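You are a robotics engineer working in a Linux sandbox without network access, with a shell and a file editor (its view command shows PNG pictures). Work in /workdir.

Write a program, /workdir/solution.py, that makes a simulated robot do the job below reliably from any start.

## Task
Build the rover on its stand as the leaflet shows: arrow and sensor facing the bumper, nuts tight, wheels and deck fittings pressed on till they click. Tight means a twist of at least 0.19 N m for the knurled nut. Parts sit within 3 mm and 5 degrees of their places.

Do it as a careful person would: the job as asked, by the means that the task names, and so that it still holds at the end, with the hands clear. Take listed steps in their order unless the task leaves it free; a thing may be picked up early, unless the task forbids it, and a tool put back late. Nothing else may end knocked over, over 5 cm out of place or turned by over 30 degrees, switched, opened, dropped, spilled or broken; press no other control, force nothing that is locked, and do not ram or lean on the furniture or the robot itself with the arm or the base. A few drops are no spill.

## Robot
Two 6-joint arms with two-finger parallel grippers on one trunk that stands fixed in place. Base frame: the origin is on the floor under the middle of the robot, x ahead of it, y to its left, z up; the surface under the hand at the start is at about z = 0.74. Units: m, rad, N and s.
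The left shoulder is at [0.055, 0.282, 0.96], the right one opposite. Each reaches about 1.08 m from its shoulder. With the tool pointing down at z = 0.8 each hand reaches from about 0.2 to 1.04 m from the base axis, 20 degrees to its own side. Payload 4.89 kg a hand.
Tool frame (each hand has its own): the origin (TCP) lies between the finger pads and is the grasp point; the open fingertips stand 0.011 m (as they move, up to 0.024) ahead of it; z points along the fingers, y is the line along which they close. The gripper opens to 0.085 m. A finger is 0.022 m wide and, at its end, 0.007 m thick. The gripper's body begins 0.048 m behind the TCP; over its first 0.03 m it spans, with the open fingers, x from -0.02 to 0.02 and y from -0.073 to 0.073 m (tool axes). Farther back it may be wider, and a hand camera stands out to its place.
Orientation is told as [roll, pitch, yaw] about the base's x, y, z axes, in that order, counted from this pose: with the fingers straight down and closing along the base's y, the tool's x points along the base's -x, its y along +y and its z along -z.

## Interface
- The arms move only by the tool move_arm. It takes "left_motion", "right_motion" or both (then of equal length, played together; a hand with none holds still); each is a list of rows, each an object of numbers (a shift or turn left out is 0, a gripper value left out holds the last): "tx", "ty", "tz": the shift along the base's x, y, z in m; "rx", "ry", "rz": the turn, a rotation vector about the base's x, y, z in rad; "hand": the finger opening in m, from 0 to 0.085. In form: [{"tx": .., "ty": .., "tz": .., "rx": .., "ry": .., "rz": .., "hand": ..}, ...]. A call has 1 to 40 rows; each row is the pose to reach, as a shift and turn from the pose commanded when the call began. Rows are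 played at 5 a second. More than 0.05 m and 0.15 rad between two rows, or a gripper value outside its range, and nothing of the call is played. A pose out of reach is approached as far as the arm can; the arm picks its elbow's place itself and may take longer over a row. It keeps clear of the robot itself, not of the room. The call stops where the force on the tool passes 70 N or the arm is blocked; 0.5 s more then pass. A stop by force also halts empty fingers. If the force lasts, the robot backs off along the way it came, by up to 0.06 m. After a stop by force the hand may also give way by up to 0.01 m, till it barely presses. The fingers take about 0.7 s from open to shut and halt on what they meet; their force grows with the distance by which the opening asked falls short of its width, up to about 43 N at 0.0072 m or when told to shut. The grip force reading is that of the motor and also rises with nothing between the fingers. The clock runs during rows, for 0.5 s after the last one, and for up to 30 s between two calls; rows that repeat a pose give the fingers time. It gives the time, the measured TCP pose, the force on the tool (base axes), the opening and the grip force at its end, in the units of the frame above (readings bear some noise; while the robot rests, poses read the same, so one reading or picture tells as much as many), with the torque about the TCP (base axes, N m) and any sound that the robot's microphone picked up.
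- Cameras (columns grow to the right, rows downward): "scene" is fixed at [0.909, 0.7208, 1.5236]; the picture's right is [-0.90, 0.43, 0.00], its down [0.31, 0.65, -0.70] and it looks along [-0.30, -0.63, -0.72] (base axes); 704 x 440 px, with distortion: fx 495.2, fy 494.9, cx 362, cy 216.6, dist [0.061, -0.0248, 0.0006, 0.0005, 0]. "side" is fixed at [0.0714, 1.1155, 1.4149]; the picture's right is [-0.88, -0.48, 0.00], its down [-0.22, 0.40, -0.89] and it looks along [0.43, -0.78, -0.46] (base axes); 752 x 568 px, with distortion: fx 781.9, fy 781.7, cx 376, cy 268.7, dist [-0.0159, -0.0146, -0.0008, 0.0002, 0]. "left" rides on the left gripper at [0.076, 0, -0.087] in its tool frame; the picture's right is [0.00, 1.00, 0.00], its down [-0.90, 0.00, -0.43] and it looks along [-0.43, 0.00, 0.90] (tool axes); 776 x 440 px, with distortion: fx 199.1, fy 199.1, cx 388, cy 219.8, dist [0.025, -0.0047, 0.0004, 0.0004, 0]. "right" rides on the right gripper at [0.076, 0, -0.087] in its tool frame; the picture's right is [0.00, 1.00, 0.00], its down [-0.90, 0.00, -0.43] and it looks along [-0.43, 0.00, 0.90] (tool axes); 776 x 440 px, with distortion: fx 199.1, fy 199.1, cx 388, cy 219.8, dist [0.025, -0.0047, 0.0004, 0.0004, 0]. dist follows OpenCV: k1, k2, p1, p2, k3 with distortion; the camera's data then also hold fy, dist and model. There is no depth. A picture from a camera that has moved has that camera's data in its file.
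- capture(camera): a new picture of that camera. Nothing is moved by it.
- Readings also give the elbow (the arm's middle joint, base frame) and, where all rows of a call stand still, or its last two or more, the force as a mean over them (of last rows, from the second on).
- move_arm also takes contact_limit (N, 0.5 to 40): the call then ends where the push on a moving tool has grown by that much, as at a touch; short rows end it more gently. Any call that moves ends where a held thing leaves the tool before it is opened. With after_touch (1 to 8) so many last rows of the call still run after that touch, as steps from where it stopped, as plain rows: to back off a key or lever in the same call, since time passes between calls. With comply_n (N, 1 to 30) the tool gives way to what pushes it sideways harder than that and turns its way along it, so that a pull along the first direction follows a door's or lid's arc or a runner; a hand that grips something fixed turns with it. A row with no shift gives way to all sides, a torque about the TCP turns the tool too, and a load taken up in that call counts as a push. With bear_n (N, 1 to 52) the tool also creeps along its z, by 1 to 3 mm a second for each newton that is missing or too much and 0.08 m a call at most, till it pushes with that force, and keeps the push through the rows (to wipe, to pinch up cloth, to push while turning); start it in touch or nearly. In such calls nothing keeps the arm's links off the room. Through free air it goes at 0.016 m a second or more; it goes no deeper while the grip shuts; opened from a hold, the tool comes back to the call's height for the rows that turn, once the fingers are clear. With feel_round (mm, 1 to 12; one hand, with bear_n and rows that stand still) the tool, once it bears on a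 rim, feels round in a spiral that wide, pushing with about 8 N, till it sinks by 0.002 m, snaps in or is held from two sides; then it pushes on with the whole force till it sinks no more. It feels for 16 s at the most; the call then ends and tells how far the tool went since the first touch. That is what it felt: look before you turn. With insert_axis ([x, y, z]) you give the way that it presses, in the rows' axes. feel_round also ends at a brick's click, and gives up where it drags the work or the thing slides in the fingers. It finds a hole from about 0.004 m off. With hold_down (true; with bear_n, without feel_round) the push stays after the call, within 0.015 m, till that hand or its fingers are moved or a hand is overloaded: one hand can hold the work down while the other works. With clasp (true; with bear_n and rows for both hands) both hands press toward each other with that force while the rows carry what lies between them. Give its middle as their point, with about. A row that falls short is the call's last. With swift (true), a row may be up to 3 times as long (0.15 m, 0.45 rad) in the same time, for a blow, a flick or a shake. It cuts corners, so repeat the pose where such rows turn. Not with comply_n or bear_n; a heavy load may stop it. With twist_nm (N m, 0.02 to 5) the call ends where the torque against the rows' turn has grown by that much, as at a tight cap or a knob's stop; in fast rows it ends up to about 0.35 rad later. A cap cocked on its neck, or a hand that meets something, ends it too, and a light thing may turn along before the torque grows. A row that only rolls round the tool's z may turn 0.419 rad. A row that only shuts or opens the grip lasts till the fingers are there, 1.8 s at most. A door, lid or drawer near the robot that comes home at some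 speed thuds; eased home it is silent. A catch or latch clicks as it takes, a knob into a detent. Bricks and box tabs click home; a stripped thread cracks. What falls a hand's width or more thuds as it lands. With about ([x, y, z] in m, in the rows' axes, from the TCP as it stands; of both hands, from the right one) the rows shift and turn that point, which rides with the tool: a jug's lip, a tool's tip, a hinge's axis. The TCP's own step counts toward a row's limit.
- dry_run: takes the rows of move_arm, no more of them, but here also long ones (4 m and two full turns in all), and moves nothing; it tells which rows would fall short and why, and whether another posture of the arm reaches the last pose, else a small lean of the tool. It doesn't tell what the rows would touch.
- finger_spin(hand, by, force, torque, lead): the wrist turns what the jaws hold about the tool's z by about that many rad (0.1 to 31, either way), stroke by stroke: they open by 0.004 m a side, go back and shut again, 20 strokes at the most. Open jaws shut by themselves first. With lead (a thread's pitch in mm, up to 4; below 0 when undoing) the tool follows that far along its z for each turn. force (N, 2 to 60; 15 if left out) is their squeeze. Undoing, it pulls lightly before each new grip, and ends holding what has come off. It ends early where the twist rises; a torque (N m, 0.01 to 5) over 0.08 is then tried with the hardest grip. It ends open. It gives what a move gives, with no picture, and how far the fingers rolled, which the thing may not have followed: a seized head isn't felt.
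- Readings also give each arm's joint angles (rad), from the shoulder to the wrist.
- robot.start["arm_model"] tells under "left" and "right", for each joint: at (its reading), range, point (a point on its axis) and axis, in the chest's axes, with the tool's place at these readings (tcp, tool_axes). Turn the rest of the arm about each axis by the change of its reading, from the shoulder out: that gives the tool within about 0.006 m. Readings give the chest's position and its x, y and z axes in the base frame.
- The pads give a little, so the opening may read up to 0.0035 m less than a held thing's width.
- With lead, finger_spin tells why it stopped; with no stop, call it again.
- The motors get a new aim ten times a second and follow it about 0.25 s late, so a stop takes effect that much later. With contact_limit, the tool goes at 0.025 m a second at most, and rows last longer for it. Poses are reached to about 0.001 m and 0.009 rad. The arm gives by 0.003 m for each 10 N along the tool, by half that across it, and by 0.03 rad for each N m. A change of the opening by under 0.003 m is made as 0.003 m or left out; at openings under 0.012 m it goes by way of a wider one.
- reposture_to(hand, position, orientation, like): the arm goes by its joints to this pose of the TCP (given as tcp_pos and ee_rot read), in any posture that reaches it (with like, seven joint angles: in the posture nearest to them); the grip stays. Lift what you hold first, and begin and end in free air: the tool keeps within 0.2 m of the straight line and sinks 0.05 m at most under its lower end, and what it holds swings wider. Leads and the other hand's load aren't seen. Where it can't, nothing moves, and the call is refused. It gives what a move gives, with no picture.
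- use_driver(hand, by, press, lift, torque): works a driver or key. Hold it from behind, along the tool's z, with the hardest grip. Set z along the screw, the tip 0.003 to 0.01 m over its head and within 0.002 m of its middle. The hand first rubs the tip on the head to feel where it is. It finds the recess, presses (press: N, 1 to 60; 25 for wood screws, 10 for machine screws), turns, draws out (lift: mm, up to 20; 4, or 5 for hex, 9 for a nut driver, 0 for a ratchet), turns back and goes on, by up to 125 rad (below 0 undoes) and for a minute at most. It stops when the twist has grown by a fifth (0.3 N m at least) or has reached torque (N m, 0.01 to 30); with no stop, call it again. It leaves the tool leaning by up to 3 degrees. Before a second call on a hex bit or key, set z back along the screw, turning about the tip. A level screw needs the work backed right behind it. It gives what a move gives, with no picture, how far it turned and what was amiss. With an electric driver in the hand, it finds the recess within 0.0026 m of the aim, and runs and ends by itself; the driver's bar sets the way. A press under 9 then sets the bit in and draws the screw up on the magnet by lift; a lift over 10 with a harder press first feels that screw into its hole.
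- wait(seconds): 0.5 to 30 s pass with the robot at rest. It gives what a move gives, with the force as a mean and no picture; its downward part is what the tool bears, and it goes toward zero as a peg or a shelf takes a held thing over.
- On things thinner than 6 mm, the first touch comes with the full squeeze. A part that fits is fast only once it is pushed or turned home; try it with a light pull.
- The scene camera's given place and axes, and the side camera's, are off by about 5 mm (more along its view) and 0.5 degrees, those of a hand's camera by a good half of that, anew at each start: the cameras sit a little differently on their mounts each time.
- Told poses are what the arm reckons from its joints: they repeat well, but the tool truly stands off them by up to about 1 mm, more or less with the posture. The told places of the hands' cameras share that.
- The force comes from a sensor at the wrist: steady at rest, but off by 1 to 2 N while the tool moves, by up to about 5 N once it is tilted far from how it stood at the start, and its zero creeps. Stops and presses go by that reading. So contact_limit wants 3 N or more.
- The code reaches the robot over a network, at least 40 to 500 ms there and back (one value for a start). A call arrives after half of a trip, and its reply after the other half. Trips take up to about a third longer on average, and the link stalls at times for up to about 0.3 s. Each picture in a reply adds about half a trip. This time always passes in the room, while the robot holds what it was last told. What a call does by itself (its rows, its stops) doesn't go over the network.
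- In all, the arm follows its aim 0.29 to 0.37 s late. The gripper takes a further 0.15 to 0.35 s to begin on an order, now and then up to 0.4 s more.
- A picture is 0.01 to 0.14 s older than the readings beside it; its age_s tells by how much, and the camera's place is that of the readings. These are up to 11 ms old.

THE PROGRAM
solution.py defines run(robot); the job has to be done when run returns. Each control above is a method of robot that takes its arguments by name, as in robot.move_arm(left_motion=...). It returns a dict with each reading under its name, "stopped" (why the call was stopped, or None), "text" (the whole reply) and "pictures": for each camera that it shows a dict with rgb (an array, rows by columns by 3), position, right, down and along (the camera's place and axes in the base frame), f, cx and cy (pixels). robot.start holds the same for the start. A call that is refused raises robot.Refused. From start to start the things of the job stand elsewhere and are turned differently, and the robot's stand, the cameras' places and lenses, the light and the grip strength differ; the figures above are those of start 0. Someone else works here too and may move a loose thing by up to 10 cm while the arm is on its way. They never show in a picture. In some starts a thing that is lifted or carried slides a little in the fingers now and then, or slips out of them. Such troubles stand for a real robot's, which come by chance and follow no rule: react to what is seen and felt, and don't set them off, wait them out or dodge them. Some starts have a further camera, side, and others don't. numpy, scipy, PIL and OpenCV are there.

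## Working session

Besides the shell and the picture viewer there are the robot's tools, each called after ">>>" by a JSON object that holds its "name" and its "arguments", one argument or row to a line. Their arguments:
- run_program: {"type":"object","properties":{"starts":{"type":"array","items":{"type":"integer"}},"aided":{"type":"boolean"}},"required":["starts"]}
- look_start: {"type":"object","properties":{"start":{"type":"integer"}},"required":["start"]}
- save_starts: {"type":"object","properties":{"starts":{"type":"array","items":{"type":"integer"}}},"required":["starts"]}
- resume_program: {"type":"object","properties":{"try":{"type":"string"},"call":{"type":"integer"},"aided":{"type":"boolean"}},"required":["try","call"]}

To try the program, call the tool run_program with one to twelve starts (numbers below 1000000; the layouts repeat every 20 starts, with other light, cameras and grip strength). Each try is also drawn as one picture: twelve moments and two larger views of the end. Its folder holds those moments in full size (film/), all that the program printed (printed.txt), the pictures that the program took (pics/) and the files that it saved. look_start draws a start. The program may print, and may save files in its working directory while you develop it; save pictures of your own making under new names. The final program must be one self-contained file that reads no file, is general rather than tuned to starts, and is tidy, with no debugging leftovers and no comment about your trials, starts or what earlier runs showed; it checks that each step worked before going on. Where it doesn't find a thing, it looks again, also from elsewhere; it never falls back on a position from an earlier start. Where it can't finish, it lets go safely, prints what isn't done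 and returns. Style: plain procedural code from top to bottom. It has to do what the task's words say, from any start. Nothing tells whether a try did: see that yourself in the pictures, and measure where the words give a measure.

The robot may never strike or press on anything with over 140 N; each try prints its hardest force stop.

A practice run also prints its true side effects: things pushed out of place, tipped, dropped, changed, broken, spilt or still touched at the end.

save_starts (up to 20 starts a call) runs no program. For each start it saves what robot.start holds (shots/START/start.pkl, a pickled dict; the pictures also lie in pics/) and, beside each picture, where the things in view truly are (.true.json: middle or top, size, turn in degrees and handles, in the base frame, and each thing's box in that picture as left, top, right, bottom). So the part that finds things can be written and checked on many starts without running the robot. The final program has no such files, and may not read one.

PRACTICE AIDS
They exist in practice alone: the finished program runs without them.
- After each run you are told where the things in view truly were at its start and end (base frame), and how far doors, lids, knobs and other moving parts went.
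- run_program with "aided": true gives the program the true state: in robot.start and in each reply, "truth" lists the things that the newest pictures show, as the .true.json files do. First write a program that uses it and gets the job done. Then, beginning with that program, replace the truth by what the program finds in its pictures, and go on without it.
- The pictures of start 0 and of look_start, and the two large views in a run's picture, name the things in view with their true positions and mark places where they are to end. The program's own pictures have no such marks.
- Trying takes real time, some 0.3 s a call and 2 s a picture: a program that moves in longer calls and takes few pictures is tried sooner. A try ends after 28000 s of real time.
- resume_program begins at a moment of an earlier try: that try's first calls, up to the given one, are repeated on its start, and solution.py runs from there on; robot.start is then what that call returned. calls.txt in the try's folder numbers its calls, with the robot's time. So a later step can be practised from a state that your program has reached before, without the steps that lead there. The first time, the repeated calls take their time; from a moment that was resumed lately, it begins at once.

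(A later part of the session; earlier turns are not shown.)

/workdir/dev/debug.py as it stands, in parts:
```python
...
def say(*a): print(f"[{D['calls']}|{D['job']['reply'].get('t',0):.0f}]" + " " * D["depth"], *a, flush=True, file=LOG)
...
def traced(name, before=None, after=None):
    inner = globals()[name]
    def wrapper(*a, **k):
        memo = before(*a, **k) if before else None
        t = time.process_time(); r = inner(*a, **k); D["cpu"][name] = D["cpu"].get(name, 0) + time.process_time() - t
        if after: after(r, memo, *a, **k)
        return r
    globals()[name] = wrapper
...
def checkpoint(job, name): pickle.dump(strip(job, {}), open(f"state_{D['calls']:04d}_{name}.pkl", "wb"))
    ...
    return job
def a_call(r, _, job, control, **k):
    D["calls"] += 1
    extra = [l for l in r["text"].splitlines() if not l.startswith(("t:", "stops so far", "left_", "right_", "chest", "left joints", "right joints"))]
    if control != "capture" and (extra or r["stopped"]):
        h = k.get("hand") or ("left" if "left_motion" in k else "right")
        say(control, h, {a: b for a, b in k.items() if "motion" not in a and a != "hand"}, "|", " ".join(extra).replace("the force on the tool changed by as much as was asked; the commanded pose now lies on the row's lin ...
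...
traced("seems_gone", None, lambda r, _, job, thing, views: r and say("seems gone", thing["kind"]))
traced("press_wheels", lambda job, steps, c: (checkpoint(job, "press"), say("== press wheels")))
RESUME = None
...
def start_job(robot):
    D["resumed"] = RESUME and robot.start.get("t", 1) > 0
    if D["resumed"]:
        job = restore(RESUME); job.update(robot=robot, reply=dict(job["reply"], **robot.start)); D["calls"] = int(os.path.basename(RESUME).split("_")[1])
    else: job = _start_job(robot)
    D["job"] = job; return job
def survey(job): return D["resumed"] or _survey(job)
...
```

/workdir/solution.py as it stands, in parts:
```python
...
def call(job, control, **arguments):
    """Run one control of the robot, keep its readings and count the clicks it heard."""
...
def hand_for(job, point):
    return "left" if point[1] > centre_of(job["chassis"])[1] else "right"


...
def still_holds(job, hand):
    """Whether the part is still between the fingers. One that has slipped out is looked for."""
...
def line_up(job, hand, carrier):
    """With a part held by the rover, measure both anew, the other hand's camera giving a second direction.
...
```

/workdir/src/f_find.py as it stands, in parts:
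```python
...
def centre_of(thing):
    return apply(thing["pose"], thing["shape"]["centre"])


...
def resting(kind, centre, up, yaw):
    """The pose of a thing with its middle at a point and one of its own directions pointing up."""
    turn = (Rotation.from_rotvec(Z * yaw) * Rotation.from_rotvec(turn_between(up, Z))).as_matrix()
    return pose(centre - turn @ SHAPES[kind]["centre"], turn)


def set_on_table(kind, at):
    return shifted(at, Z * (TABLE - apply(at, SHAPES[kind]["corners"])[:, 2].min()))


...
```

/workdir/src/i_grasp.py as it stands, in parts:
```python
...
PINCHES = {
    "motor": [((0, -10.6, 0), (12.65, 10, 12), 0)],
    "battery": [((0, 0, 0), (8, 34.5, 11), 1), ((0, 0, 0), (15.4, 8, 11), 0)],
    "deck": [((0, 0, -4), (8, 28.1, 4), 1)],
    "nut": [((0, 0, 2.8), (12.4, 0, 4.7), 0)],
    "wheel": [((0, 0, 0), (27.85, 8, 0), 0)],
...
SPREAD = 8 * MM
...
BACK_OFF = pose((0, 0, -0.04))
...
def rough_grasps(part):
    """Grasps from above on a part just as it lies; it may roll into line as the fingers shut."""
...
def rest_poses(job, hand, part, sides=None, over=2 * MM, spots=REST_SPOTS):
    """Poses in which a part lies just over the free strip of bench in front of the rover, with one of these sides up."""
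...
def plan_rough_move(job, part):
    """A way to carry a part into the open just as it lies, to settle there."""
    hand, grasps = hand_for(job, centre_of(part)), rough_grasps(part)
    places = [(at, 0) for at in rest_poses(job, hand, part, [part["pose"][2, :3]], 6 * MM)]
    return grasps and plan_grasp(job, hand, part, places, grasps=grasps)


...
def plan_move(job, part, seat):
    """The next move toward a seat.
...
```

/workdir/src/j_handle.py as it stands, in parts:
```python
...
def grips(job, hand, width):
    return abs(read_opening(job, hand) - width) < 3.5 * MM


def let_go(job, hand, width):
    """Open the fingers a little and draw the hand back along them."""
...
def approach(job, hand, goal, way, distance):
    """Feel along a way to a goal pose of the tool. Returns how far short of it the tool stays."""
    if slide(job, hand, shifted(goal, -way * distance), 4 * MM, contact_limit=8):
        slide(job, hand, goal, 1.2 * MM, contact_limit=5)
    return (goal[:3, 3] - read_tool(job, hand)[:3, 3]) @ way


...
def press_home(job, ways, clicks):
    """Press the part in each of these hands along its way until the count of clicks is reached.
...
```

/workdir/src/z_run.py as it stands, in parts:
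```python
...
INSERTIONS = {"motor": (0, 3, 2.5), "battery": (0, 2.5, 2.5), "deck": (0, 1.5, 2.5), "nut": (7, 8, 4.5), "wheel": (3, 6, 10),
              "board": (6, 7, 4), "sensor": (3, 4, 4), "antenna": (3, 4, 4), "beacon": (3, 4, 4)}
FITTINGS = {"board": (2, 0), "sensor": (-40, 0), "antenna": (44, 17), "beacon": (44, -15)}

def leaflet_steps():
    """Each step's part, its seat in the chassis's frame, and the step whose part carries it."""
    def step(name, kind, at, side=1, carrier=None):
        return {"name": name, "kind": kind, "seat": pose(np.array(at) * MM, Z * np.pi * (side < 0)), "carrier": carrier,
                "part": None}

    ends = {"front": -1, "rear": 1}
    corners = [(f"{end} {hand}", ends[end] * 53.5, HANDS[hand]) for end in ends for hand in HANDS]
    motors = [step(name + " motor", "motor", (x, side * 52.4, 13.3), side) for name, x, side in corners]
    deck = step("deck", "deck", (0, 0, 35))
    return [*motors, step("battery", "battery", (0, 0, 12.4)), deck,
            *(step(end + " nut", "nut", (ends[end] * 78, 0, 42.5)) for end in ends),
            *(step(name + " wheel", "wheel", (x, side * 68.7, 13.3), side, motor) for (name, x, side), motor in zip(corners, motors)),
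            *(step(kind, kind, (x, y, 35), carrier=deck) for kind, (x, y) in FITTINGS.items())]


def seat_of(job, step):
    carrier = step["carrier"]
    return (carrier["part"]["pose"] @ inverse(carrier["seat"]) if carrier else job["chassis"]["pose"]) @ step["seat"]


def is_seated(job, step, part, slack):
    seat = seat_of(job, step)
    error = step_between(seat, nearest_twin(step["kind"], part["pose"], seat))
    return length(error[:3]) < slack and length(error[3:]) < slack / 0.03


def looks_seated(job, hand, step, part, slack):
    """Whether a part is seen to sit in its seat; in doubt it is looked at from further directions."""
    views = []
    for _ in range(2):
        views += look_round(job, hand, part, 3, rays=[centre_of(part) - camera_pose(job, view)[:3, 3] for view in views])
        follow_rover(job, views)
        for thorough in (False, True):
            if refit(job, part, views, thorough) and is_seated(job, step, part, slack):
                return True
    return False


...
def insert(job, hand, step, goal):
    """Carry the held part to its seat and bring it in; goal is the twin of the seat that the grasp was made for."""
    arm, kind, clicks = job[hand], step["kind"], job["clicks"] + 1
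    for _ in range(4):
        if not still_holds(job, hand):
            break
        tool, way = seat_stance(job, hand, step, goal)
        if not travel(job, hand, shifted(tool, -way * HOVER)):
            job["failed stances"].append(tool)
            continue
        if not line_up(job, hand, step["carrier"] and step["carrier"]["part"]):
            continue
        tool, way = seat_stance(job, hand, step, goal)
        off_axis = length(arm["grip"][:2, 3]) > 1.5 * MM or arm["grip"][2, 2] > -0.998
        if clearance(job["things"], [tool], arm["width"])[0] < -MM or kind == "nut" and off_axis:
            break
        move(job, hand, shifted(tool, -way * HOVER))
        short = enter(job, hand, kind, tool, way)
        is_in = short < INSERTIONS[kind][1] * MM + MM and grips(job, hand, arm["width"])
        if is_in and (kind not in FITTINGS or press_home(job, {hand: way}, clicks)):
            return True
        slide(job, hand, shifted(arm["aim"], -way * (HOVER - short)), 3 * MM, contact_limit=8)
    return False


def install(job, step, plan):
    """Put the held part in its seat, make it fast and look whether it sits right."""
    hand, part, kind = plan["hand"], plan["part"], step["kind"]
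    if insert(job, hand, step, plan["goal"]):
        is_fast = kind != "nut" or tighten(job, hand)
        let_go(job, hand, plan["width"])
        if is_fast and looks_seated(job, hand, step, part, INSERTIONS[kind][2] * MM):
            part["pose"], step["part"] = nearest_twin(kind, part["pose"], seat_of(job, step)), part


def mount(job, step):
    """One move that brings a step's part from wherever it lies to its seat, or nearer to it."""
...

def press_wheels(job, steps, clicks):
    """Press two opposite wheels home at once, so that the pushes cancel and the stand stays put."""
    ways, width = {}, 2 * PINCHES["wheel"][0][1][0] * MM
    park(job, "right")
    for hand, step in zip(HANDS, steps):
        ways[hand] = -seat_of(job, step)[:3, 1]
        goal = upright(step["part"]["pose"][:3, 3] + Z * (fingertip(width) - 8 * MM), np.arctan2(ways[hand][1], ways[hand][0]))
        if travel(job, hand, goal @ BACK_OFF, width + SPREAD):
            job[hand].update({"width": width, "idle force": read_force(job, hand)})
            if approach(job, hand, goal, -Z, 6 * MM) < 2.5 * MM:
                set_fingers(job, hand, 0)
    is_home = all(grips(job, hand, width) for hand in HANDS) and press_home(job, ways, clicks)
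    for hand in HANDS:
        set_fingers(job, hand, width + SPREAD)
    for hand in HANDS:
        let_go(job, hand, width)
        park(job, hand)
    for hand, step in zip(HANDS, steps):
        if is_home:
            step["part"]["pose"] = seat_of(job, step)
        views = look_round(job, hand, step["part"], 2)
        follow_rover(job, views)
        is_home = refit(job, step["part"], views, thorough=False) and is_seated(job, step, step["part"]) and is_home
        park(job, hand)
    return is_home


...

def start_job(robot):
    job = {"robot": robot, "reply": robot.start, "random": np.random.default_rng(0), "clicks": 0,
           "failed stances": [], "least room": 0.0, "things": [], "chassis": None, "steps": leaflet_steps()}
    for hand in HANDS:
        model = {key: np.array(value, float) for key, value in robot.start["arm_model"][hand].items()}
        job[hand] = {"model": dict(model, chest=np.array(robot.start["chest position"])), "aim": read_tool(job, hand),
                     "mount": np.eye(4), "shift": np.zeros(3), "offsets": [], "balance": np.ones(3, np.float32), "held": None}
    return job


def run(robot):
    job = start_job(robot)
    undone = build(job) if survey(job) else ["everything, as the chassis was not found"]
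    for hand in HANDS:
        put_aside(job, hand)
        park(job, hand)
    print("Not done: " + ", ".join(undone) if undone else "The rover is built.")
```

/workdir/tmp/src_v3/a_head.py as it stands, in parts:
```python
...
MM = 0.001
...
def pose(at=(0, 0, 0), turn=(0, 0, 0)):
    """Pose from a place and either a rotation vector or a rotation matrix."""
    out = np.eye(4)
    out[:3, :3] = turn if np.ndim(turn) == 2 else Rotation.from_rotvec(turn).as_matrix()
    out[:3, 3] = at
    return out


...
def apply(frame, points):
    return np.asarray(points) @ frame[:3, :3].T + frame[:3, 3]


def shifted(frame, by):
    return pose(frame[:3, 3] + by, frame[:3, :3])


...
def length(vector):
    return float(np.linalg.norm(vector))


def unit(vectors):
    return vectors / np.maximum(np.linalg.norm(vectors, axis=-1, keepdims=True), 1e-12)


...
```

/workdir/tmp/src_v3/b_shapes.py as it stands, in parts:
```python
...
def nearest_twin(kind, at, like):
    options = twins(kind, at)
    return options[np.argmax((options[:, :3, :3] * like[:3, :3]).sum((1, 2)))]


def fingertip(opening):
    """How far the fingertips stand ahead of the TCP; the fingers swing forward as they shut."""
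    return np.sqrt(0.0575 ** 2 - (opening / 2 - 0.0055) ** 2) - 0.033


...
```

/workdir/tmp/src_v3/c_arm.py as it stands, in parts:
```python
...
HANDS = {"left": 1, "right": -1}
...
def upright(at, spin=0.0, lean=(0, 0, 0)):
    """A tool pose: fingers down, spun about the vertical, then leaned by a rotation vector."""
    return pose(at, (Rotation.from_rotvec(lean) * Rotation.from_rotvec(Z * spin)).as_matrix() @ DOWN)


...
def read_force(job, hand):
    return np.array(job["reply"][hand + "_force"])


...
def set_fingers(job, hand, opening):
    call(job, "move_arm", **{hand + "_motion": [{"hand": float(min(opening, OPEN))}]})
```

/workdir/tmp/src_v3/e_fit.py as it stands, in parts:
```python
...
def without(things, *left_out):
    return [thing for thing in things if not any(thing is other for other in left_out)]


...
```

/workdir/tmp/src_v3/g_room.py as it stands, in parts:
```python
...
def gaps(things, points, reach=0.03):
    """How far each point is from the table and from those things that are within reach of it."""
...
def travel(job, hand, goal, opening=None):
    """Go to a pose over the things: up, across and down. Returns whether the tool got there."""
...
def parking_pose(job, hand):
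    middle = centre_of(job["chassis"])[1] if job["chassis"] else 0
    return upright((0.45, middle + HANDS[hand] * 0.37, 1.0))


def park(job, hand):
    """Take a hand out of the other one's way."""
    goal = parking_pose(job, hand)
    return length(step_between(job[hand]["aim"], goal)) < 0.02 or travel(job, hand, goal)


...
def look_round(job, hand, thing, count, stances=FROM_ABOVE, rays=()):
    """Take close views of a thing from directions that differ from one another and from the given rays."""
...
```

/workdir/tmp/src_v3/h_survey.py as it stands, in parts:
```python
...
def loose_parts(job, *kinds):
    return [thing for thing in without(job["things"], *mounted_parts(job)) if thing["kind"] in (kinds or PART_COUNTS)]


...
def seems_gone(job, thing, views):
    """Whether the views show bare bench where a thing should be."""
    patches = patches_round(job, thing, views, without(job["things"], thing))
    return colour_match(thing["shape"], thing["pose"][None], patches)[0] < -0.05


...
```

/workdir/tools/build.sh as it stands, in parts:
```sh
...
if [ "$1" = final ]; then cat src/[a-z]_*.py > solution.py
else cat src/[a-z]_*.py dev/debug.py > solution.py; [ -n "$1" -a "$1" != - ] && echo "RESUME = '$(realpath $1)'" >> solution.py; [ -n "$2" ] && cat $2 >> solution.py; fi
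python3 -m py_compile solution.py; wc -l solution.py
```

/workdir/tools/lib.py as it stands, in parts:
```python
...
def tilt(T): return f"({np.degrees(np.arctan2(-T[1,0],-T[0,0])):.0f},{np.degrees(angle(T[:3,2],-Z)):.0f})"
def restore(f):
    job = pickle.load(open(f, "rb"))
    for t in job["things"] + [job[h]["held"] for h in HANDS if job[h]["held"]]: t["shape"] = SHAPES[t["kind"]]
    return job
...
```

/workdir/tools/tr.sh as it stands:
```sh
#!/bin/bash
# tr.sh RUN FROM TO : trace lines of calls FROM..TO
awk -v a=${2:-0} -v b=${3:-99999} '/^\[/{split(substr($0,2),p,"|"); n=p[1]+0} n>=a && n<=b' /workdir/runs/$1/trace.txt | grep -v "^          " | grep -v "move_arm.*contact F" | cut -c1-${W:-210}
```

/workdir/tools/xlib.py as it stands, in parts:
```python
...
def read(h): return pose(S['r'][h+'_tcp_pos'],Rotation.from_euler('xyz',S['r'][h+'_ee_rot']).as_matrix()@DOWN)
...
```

```bash
cd /workdir; python3 - <<'E'
def sub(f,a,b):
    s=open(f).read(); assert s.count(a)==1,(f,a[:50],s.count(a)); open(f,'w').write(s.replace(a,b))
z='src/z_run.py'
sub(z,'''def looks_seated(job, hand, step, part, slack):
    """Whether a part is seen to sit in its seat; in doubt it is looked at from further directions."""
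''','''def looks_seated(job, hand, step, part, slack, felt_home):
    """Whether a part is seen to sit in its seat; in doubt it is looked at from further directions.

    For a part that was felt or heard to go home, it is enough that the views agree with that.
    """
''')
sub(z,'for thorough in (False, True):','for thorough in (False, True) if felt_home else (True,):')
sub(z,'''        if is_fast and looks_seated(job, hand, step, part, INSERTIONS[kind][2] * MM):
            part["pose"], step["part"] = nearest_twin(kind, part["pose"], seat_of(job, step)), part
''','''        if is_fast and looks_seated(job, hand, step, part, INSERTIONS[kind][2] * MM, kind == "nut" or kind in FITTINGS):
            part["pose"] = nearest_twin(kind, part["pose"], seat_of(job, step))
            step.update(part=part, done=True)
''')
s=open(z).read()
a=s.index('def leaflet_steps'); b=s.index('def seat_of')
s=s[:a]+'''def leaflet_steps():
    """The steps in their order: most put a kind of part into a seat in the chassis's frame, on a carrier step's part."""
    def step(name, kind=None, at=(0, 0, 0), side=1, carrier=None, wheels=()):
        return {"name": name, "kind": kind, "seat": pose(np.array(at) * MM, Z * np.pi * (side < 0)), "carrier": carrier,
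                "wheels": wheels, "part": None, "done": False, "tries": 0}

    ends, motors, wheels = {"front": -1, "rear": 1}, [], []
    for end, x in ends.items():
        for hand, y in HANDS.items():
            motors.append(step(f"{end} {hand} motor", "motor", (x * 53.5, y * 52.4, 13.3), y))
            wheels.append(step(f"{end} {hand} wheel", "wheel", (x * 53.5, y * 68.7, 13.3), y, motors[-1]))
        wheels.append(step(f"pressing the {end} wheels home", wheels=wheels[-2:]))
    deck = step("deck", "deck", (0, 0, 35))
    nuts = [step(end + " nut", "nut", (x * 78, 0, 42.5)) for end, x in ends.items()]
    fittings = [step(kind, kind, (x, y, 35), carrier=deck) for kind, (x, y) in FITTINGS.items()]
    return [*motors, step("battery", "battery", (0, 0, 12.4)), deck, *nuts, *wheels, *fittings]


'''+s[b:]
a=s.index('def press_wheels'); b=s.index('def start_job')
s=s[:a]+'''def press_wheels(job, step):
    """Press two opposite wheels home at once, so that the pushes cancel and the stand stays put."""
    ways, width, clicks = {}, 2 * PINCHES["wheel"][0][1][0] * MM, step.setdefault("clicks", job["clicks"] + 2)
    park(job, "right")
    for hand, wheel in zip(HANDS, step["wheels"]):
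        ways[hand] = -seat_of(job, wheel)[:3, 1]
        goal = upright(wheel["part"]["pose"][:3, 3] + Z * (fingertip(width) - 8 * MM), np.arctan2(ways[hand][1], ways[hand][0]))
        if travel(job, hand, goal @ BACK_OFF, width + SPREAD):
            job[hand].update({"width": width, "idle force": read_force(job, hand)})
            if approach(job, hand, goal, -Z, 6 * MM) < 2.5 * MM:
                set_fingers(job, hand, 0)
    step["done"] = felt_home = all(grips(job, hand, width) for hand in HANDS) and press_home(job, ways, clicks)
    for hand in HANDS:
        set_fingers(job, hand, width + SPREAD)
    for hand in HANDS:
        let_go(job, hand, width)
        park(job, hand)
    for hand, wheel in zip(HANDS, step["wheels"]):
        if felt_home:
            wheel["part"]["pose"] = seat_of(job, wheel)
        if not looks_seated(job, hand, wheel, wheel["part"], 3 * MM, felt_home):
            step["done"] = False
            if not is_seated(job, wheel, wheel["part"], 0.01) or seems_gone(job, wheel["part"], look_round(job, hand, wheel["part"], 1)):
                wheel.update(part=None, done=False)
        park(job, hand)


def build(job):
    """Work at the first step that is not done, as long as there is one and its tries last."""
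    while (step := next((step for step in job["steps"] if not step["done"]), None)) and step["tries"] < 12:
        step["tries"] += 1
        if step["wheels"]:
            press_wheels(job, step)
        else:
            mount(job, step)


'''+s[b:]
s=s.replace('''    undone = build(job) if survey(job) else ["everything, as the chassis was not found"]
''','''    if survey(job):
        build(job)
    else:
        print("The chassis was not found.")
''').replace('''    print("Not done: "''','''    undone = [step["name"] for step in job["steps"] if not step["done"]]
    print("Not done: "''')
open(z,'w').write(s)
d='dev/debug.py'
sub(d,'''traced("press_wheels", lambda job, steps, c: (checkpoint(job, "press"), say("== press wheels")))''','''traced("press_wheels", lambda job, step: (checkpoint(job, "press"), say("== press wheels")))''')
E
cat > tmp/conv.py <<'E'
def convert(job):
    if "done" in job["steps"][0]: return job
    old={s["name"]:s for s in job["steps"]}; job["steps"]=leaflet_steps()
    for s in job["steps"]:
        if s["wheels"]: s["done"]=bool(old[s["wheels"][1]["name"]].get("pressed"))
        else: s["part"]=old[s["name"]]["part"]; s["done"]=s["part"] is not None
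    for t in job["things"]: t.setdefault("times laid",0)
    return job
E
cat tmp/conv.py >> tools/lib.py; sed -i 's/^def state(run, call): return restore(\(.*\))$/def state(run, call): return convert(restore(\1))/' tools/lib.py; tail -12 tools/lib.py | head -4
python3 - <<'E'
s=open('/workdir/dev/debug.py').read()
s=s.replace('def a_call(',open('/workdir/tmp/conv.py').read()+'def a_call(',1).replace('job = restore(RESUME);','job = convert(restore(RESUME));')
open('/workdir/dev/debug.py','w').write(s)
E
cat > tmp/chain.py <<'E'
# planner completeness: parts dropped in random stable poses
exec(open('/workdir/tools/lib.py').read())
SIDES={'motor':[Z,-Y],'battery':[Z,X,Y],'wheel':[Y,-Y,Z],'nut':[Z,-Z,X,X+0.9*Z],'board':[Z,-Z+0.15*Y,X,Y,-Y],'sensor':[X+0.13*Z,-X,-Z,Y+0.3*Z],'antenna':[X-0.07*Z],'beacon':[X]}
NAME={'motor':'rear_right_motor','wheel':'rear_right_wheel','nut':'rear_nut'}
run=sys.argv[1]; rng=np.random.default_rng(int(sys.argv[2]))
for kind in sys.argv[3:] or SIDES:
    for up in SIDES[kind]:
        f=sorted(glob.glob(f'/workdir/runs/{run}/state_*_{NAME.get(kind,kind)}.pkl'))[0]
        job=convert(restore(f)); step=next(s for s in job['steps'] if not s['done']); seat=seat_of(job,step)
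        part=min(loose_parts(job,kind),key=lambda p:length(centre_of(p)-seat[:3,3])); others=without(job['things'],part); mid=centre_of(job['chassis'])
        for h in HANDS: job[h]['aim']=parking_pose(job,h)
        while True:
            at=resting(kind,mid+(rng.uniform(-0.16,0.12),-rng.uniform(0.0,0.3),0),unit(up),rng.uniform(0,6.28)); at=set_on_table(kind,at)
            ok=[a for a in (at,shifted(at,Z*9*MM)) if gaps(others,apply(a,part['shape']['skin'])+Z*0.2*MM).min()>0]
            if ok: break
        part['pose']=ok[0]; out=[]; t=time.time(); where=(centre_of(part)-mid)*1000
        for i in range(6):
            p=plan_move(job,part,seat)
            if not p: out.append('NONE'); break
            q=p['part']; out.append(f"{p['hand'][0]}{'' if q is part else q['kind']}{tilt(p['start']@p['grasp'])}{tilt(p['goal']@p['grasp'])}{job['least room']*1000:.0f}")
            if p['to seat']: out.append('SEAT'); break
            q['pose']=set_on_table(q['kind'],p['goal']); q['times laid']+=1
        print(kind,np.round(up,1),np.round(where[:2]),*out,f'{time.time()-t:.0f}s',flush=True)
E
export OMP_NUM_THREADS=1 OPENBLAS_NUM_THREADS=1
(timeout 560 python3 tmp/chain.py 019_start118 1 sensor board wheel nut motor battery > tmp/c1.txt 2>&1 &) ; timeout 560 python3 tmp/chain.py 019_start113 2 antenna beacon sensor board wheel > tmp/c2.txt 2>&1; sleep 5; cat tmp/c1.txt; echo; cat tmp/c2.txt
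```

```text
def pl(r,job):
    if not r: return None
    oth=without(job['things'],r['part'])
    return f"{r['hand']} {r['part']['kind']} {'seat' if r['to seat'] else 'REST'} cost {r['cost']:.2f} w {r['width']*1000:.0f} pick {tilt(r['start']@r['grasp'])} room {clearance(oth,[r['start']@r['grasp']],r['width']+SPREAD)*1000} place {tilt(r['goal']@r['grasp'])} room {clearance(oth,[r['goal']@r['grasp']],r['width']+SPREAD)*1000} grip {inverse(r['grasp'])[:3,3]*1000} up {r['goal'][2,:3]}"
sensor [1.  0.  0.1] [ -17. -285.] r(52,52)(-0,45)1 r(0,45)(-0,45)-0 r(-0,30)(-1,60)-0 SEAT 69s
sensor [-1. -0. -0.] [106. -94.] r(152,0)(-0,0)1 r(-0,30)(-1,60)-0 SEAT 29s
sensor [-0. -0. -1.] [  72. -123.] r(18,0)(-0,0)1 r(0,45)(-0,45)-0 r(-0,30)(-1,60)-0 SEAT 63s
sensor [0.  1.  0.3] [-152. -226.] r(-76,62)(-0,45)1 r(90,45)(-0,45)-0 r(-0,30)(-1,60)-0 SEAT 57s
board [0. 0. 1.] [ -68. -237.] r(109,0)(-1,0)1 SEAT 4s

antenna [ 1.   0.  -0.1] [-87. -90.] l(-84,44)(73,60)1 SEAT 6s
beacon [1. 0. 0.] [-134. -180.] r(82,30)(111,60)1 SEAT 6s
sensor [1.  0.  0.1] [  24. -169.] r(54,8)(45,8)1 l(-135,53)(180,30)-0 SEAT 27s
sensor [-1. -0. -0.] [ -39. -201.] r(152,30)(-0,60)1 SEAT 0s
sensor [-0. -0. -1.] [  17. -290.] r(66,45)(90,52)1 l(-90,53)(180,30)-0 SEAT 21s
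sensor [0.  1.  0.3] [ -17. -267.] r(15,0)(6,0)1 r(-0,20)(-0,20)-0 r(0,20)(0,20)-0 r(0,20)(0,20)-2 r(0,20)(0,20)-2 r(0,20)(0,20)-2 17s
board [0. 0. 1.] [ -71. -277.] r(79,0)(-91,0)1 SEAT 5s
board [ 0.   0.2 -1. ] [-103. -265.] r(60,31)(90,60)1 r(90,45)(-45,45)-0 r(-45,0)(-1,0)-0 SEAT 50s
board [1. 0. 0.] [  78. -193.] r(146,0)(0,0)1 r(-0,45)(-45,45)-0 r(-45,0)(-1,0)-0 SEAT 52s
board [0. 1. 0.] [ -15. -178.] r(40,45)(90,45)1 r(-0,0)(-1,0)-0 SEAT 8s
board [-0. -1. -0.] [ -37. -268.] r(-49,45)(90,45)1 r(-0,0)(-1,0)-0 SEAT 6s
wheel [0. 1. 0.] [  72. -149.] r(9,45)(-90,45)1 SEAT 4s
wheel [-0. -1. -0.] [ -65. -157.] r(-12,45)(-0,45)1 r(-0,0)(-90,0)-0 SEAT 17s
wheel [0. 0. 1.] [-132.  -12.] r(-17,0)(-90,0)1 SEAT 0s
```

```bash
cd /workdir; sleep 240; tail -n +6 tmp/c1.txt; pgrep -f chain.py
```

```text
board [ 0.   0.2 -1. ] [-103.  -79.] r(0,20)(0,20)1 r(82,46)(-45,45)-0 r(-45,45)(-45,45)-0 r(-45,0)(-1,0)-2 SEAT 57s
board [1. 0. 0.] [ -81. -146.] r(-7,45)(-45,45)1 r(-45,0)(-1,0)-0 SEAT 10s
board [0. 1. 0.] [  57. -184.] r(-120,60)(-90,30)1 SEAT 1s
board [-0. -1. -0.] [-149. -159.] r(-105,60)(89,30)1 SEAT 1s
wheel [0. 1. 0.] [-143. -192.] r(7,45)(89,45)1 SEAT 3s
wheel [-0. -1. -0.] [ -17. -153.] r(-14,45)(-0,45)1 r(-0,0)(-91,1)-0 SEAT 19s
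wheel [0. 0. 1.] [-119. -246.] r(-24,0)(-91,1)1 SEAT 0s
nut [0. 0. 1.] [ 60. -57.] r(94,15)(-0,15)-0 r(-0,0)(11,0)-0 SEAT 38s
nut [-0. -0. -1.] [-106.  -24.] r(158,60)(-45,30)1 r(135,30)(-60,60)-0 r(0,0)(11,0)-0 SEAT 22s
nut [1. 0. 0.] [  42. -251.] r(101,15)(0,15)1 r(0,30)(-60,60)-0 r(0,0)(11,0)-0 SEAT 23s
nut [1.  0.  0.9] [-100. -192.] r(-70,48)(11,0)1 SEAT 1s
motor [0. 0. 1.] [110. -45.] r(84,0)(90,0)-2 SEAT 9s
motor [-0. -1. -0.] [  91. -127.] r(-58,45)(-0,45)1 r(-0,0)(-90,0)-0 SEAT 1s
battery [0. 0. 1.] [-153. -202.] r(-29,0)(0,0)1 SEAT 2s
battery [1. 0. 0.] [ -91. -231.] rwheel(90,0)(-0,0)1 r(76,30)(90,60)1 r(90,0)(0,0)-0 SEAT 3s
battery [0. 1. 0.] [-114. -113.] r(24,45)(90,45)1 SEAT 0s
```

```bash
cd /workdir; W=170 tools/tr.sh 019_start104 262 300; W=170 tools/tr.sh 019_start103 745 776; W=170 tools/tr.sh 019_start103 332 349
```

```text
[263|477]  pick True w 0.056
[267|483]  move_arm right {} | stopped in row 1 (left hand): the held thing left the tool; the commanded pose is now the measured one F [-0.2, -0.7, 1.3] w 0.0853
[267|483]  travel failed right [ 655.8 -163.3  974.5][180.   57.3 -88.3] at [ 452.9 -376.6 1000.1][ 179.6    0.1 -178.7]
[271|490]  rover True 0.45 [-0.1 -0.1  0.4][ 0. -0.  0.] helper [0.3 0.9 0.5]
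[271|490]  line_up True grip change [ 3.8  0.  13.7][ -0.  -23.5   0.1] [0.07, 0.39] w 0.0
[274|499]  approach left short 2.1 off [ 0.6 -0.2  2.1][0.  0.2 0.1] F [-1.6  0.1  3.5]
[277|505]  search deck [681.3  -9.4 889.2]
[285|511]  find deck [(np.float64(1.16), array([650.9,  -8.8, 797.4]))]
[291|521]  refit deck True 1.33 [650.8  -9.  801.5][ 0.1 -0.1 -0.3] moved [-0.2 -0.2  0.2]
[291|521] == deck real 958s
[297|528]  refit deck True 1.35 [650.7  -8.9 801.4][ 0.  -0.1 -0.3] moved [-0.1  0.1 -0.2]
[297|528]  plan left deck seat least 0.8 cost 0.64 w 56 pick spin -0 lean 0 room [5.2] place spin -0 lean 0 room [5.5] grip [-0.   0.  14.4] 0.2s
[745|1792]  refit sensor True 1.23 [515.2 -60.5 747.8][  4.  -82.8 -93.6] moved [-0.1 -1.9 -5.5]
[745|1792]  plan right sensor seat least 0.8 cost 0.99 w 45 pick spin 90 lean 53 room [4.2] place spin 180 lean 30 room [12.] grip [23.1  0.  60. ] 0.5s
[751|1805]  approach right short 0.3 off [0.2 0.3 0.1][ 0.4  0.1 -0.1] F [-2.1  1.3 -1.1]
[754|1811]  move_arm right {} | stopped in row 1 (right hand): the held thing left the tool; the commanded pose is now the measured one F [-2.4, 0.7, -2.2] w 0.0332
[756|1815]  search sensor [514.2  33.1 827. ]
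[764|1826]  find sensor [(np.float64(1.33), array([520.4, -36.7, 748.3]))]
[770|1835]  refit sensor True 1.27 [515.2 -65.2 747.5][   0.3  -82.4 -100.2] moved [-0.1  0.   0.1]
[770|1835]  pick False w 0.0852
[770|1835] == sensor real 2864s
[776|1844]  refit sensor True 1.21 [515.2 -65.2 747.6][   3.3  -82.7 -103.2] moved [-0.  -0.1  0.1]
[776|1844]  plan right sensor REST least 0.8 cost 1.32 w 45 pick spin 80 lean 7 room [6.3] place spin 90 lean 0 room [9.8] grip [51.1  0.  14.3] 11.8s
[332|635]  quick nut False 0.00 [ 702.  -375.7  755.5][   1.1   -0.5 -105.2] moved [0. 0. 0.]
[332|635]  refit nut True 0.97 [ 771.1 -293.6  758.1][  8.9 -45.1  78.2] moved [-0.2 -0.6 -0.6]
[332|635]  plan right sensor REST least 0.8 cost 0.51 w 16 pick spin -6 lean 12 room [3.6] place spin 0 lean 15 room [9.9] grip [24.5  0.  14.2] 6.7s
[340|655]  quick beacon False -0.35 [ 635.2 -362.4  757.5][  93.8  -70.2 -157.1] moved [0. 0. 0.]
[340|655]  seems gone beacon
[340|655]  refit beacon False -0.34 [ 635.2 -362.4  757.5][  93.8  -70.2 -157.1] moved [0. 0. 0.]
[340|655]  find beacon []
[340|655]  refit sensor True 1.20 [ 685.  -300.7  756.4][  6.8 -82.5 173.7] moved [ -1.1  -9.3 -16.6]
[340|655]  pick False w 0.0852
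[340|655] == front nut real 1083s
[349|667]  quick nut False 0.00 [ 701.9 -376.1  755.6][   2.2   -0.2 -104.6] moved [0. 0. 0.]
[349|667]  refit nut True 0.95 [ 771.1 -293.5  758.6][ 13.4 -43.9  73.3] moved [-0.3  0.4  0.3]
[349|667]  plan right sensor REST least 0.8 cost 0.31 w 16 pick spin 1 lean 8 room [3.5] place spin 0 lean 0 room [9.8] grip [28.  0. 18.] 1.9s
```

```bash
cd /workdir; python3 - <<'E'
def sub(f,a,b):
    s=open(f).read(); assert s.count(a)==1,(f,a[:50],s.count(a)); open(f,'w').write(s.replace(a,b))
sub('src/z_run.py','''        if not line_up(job, hand, step["carrier"] and step["carrier"]["part"]):
''','''        if not line_up(job, hand, step["carrier"] and step["carrier"]["part"]) or not still_holds(job, hand):
''')
sub('src/i_grasp.py','''    """A way to carry a part into the open just as it lies, to settle there."""
    hand, grasps = hand_for(job, centre_of(part)), rough_grasps(part)
    places = [(at, 0) for at in rest_poses(job, hand, part, [part["pose"][2, :3]], 6 * MM)]
''','''    """A way to carry a part into the open just as it lies, to settle there; if that has not helped, to tip it over."""
    hand, grasps = hand_for(job, centre_of(part)), rough_grasps(part)
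    tips = job["random"].normal(size=(4, 3)) * 0.5 if part["times laid"] else [0]
    places = [(at, 0) for at in rest_poses(job, hand, part, [unit(part["pose"][2, :3] + tip) for tip in tips], 6 * MM)]
''')
E
cat > dev/x_drop.py <<'E'


# ---- practice only: let parts fall on purpose, to try the recovery
DROP = {"rng": None, "plan": {}, "count": {}}
_play = play
def play(job, hand, tools, opening=None, **options):
    if DROP["rng"] is None:
        DROP["rng"] = rng = np.random.default_rng(int(abs(job["reply"]["left_tcp_pos"][0] + 3 * job["reply"]["right_tcp_pos"][1]) * 1e5))
        for s in job["steps"]:
            if s["kind"] and rng.random() < {"motor": 0.12, "wheel": 0.25, "nut": 0.25, "deck": 0.2, "battery": 0.2}.get(s["kind"], 0.55):
                DROP["plan"][s["name"]] = int(rng.integers(0, 4))
    step = next((s for s in job["steps"] if not s["done"]), None)
    if step and job[hand]["held"] and not options and step["name"] in DROP["plan"]:
        DROP["plan"][step["name"]] -= 1
        if DROP["plan"][step["name"]] < 0 or len(tools) > 6:
            del DROP["plan"][step["name"]]
            _play(job, hand, tools[:int(DROP["rng"].integers(1, len(tools) + 1))])
            say("DROP", job[hand]["held"]["kind"], (apply(job[hand]["aim"] @ job[hand]["grip"], job[hand]["held"]["shape"]["centre"]) - job["chassis"]["pose"][:3, 3]) * 1000)
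            set_fingers(job, hand, job[hand]["width"] + 0.012); call(job, "wait", seconds=0.5); set_fingers(job, hand, 0)
            return False
    return _play(job, hand, tools, opening, **options)
E
tools/build.sh - dev/x_drop.py; python3 -m pyflakes solution.py 2>/dev/null | head
```

```text
1975 solution.py
```

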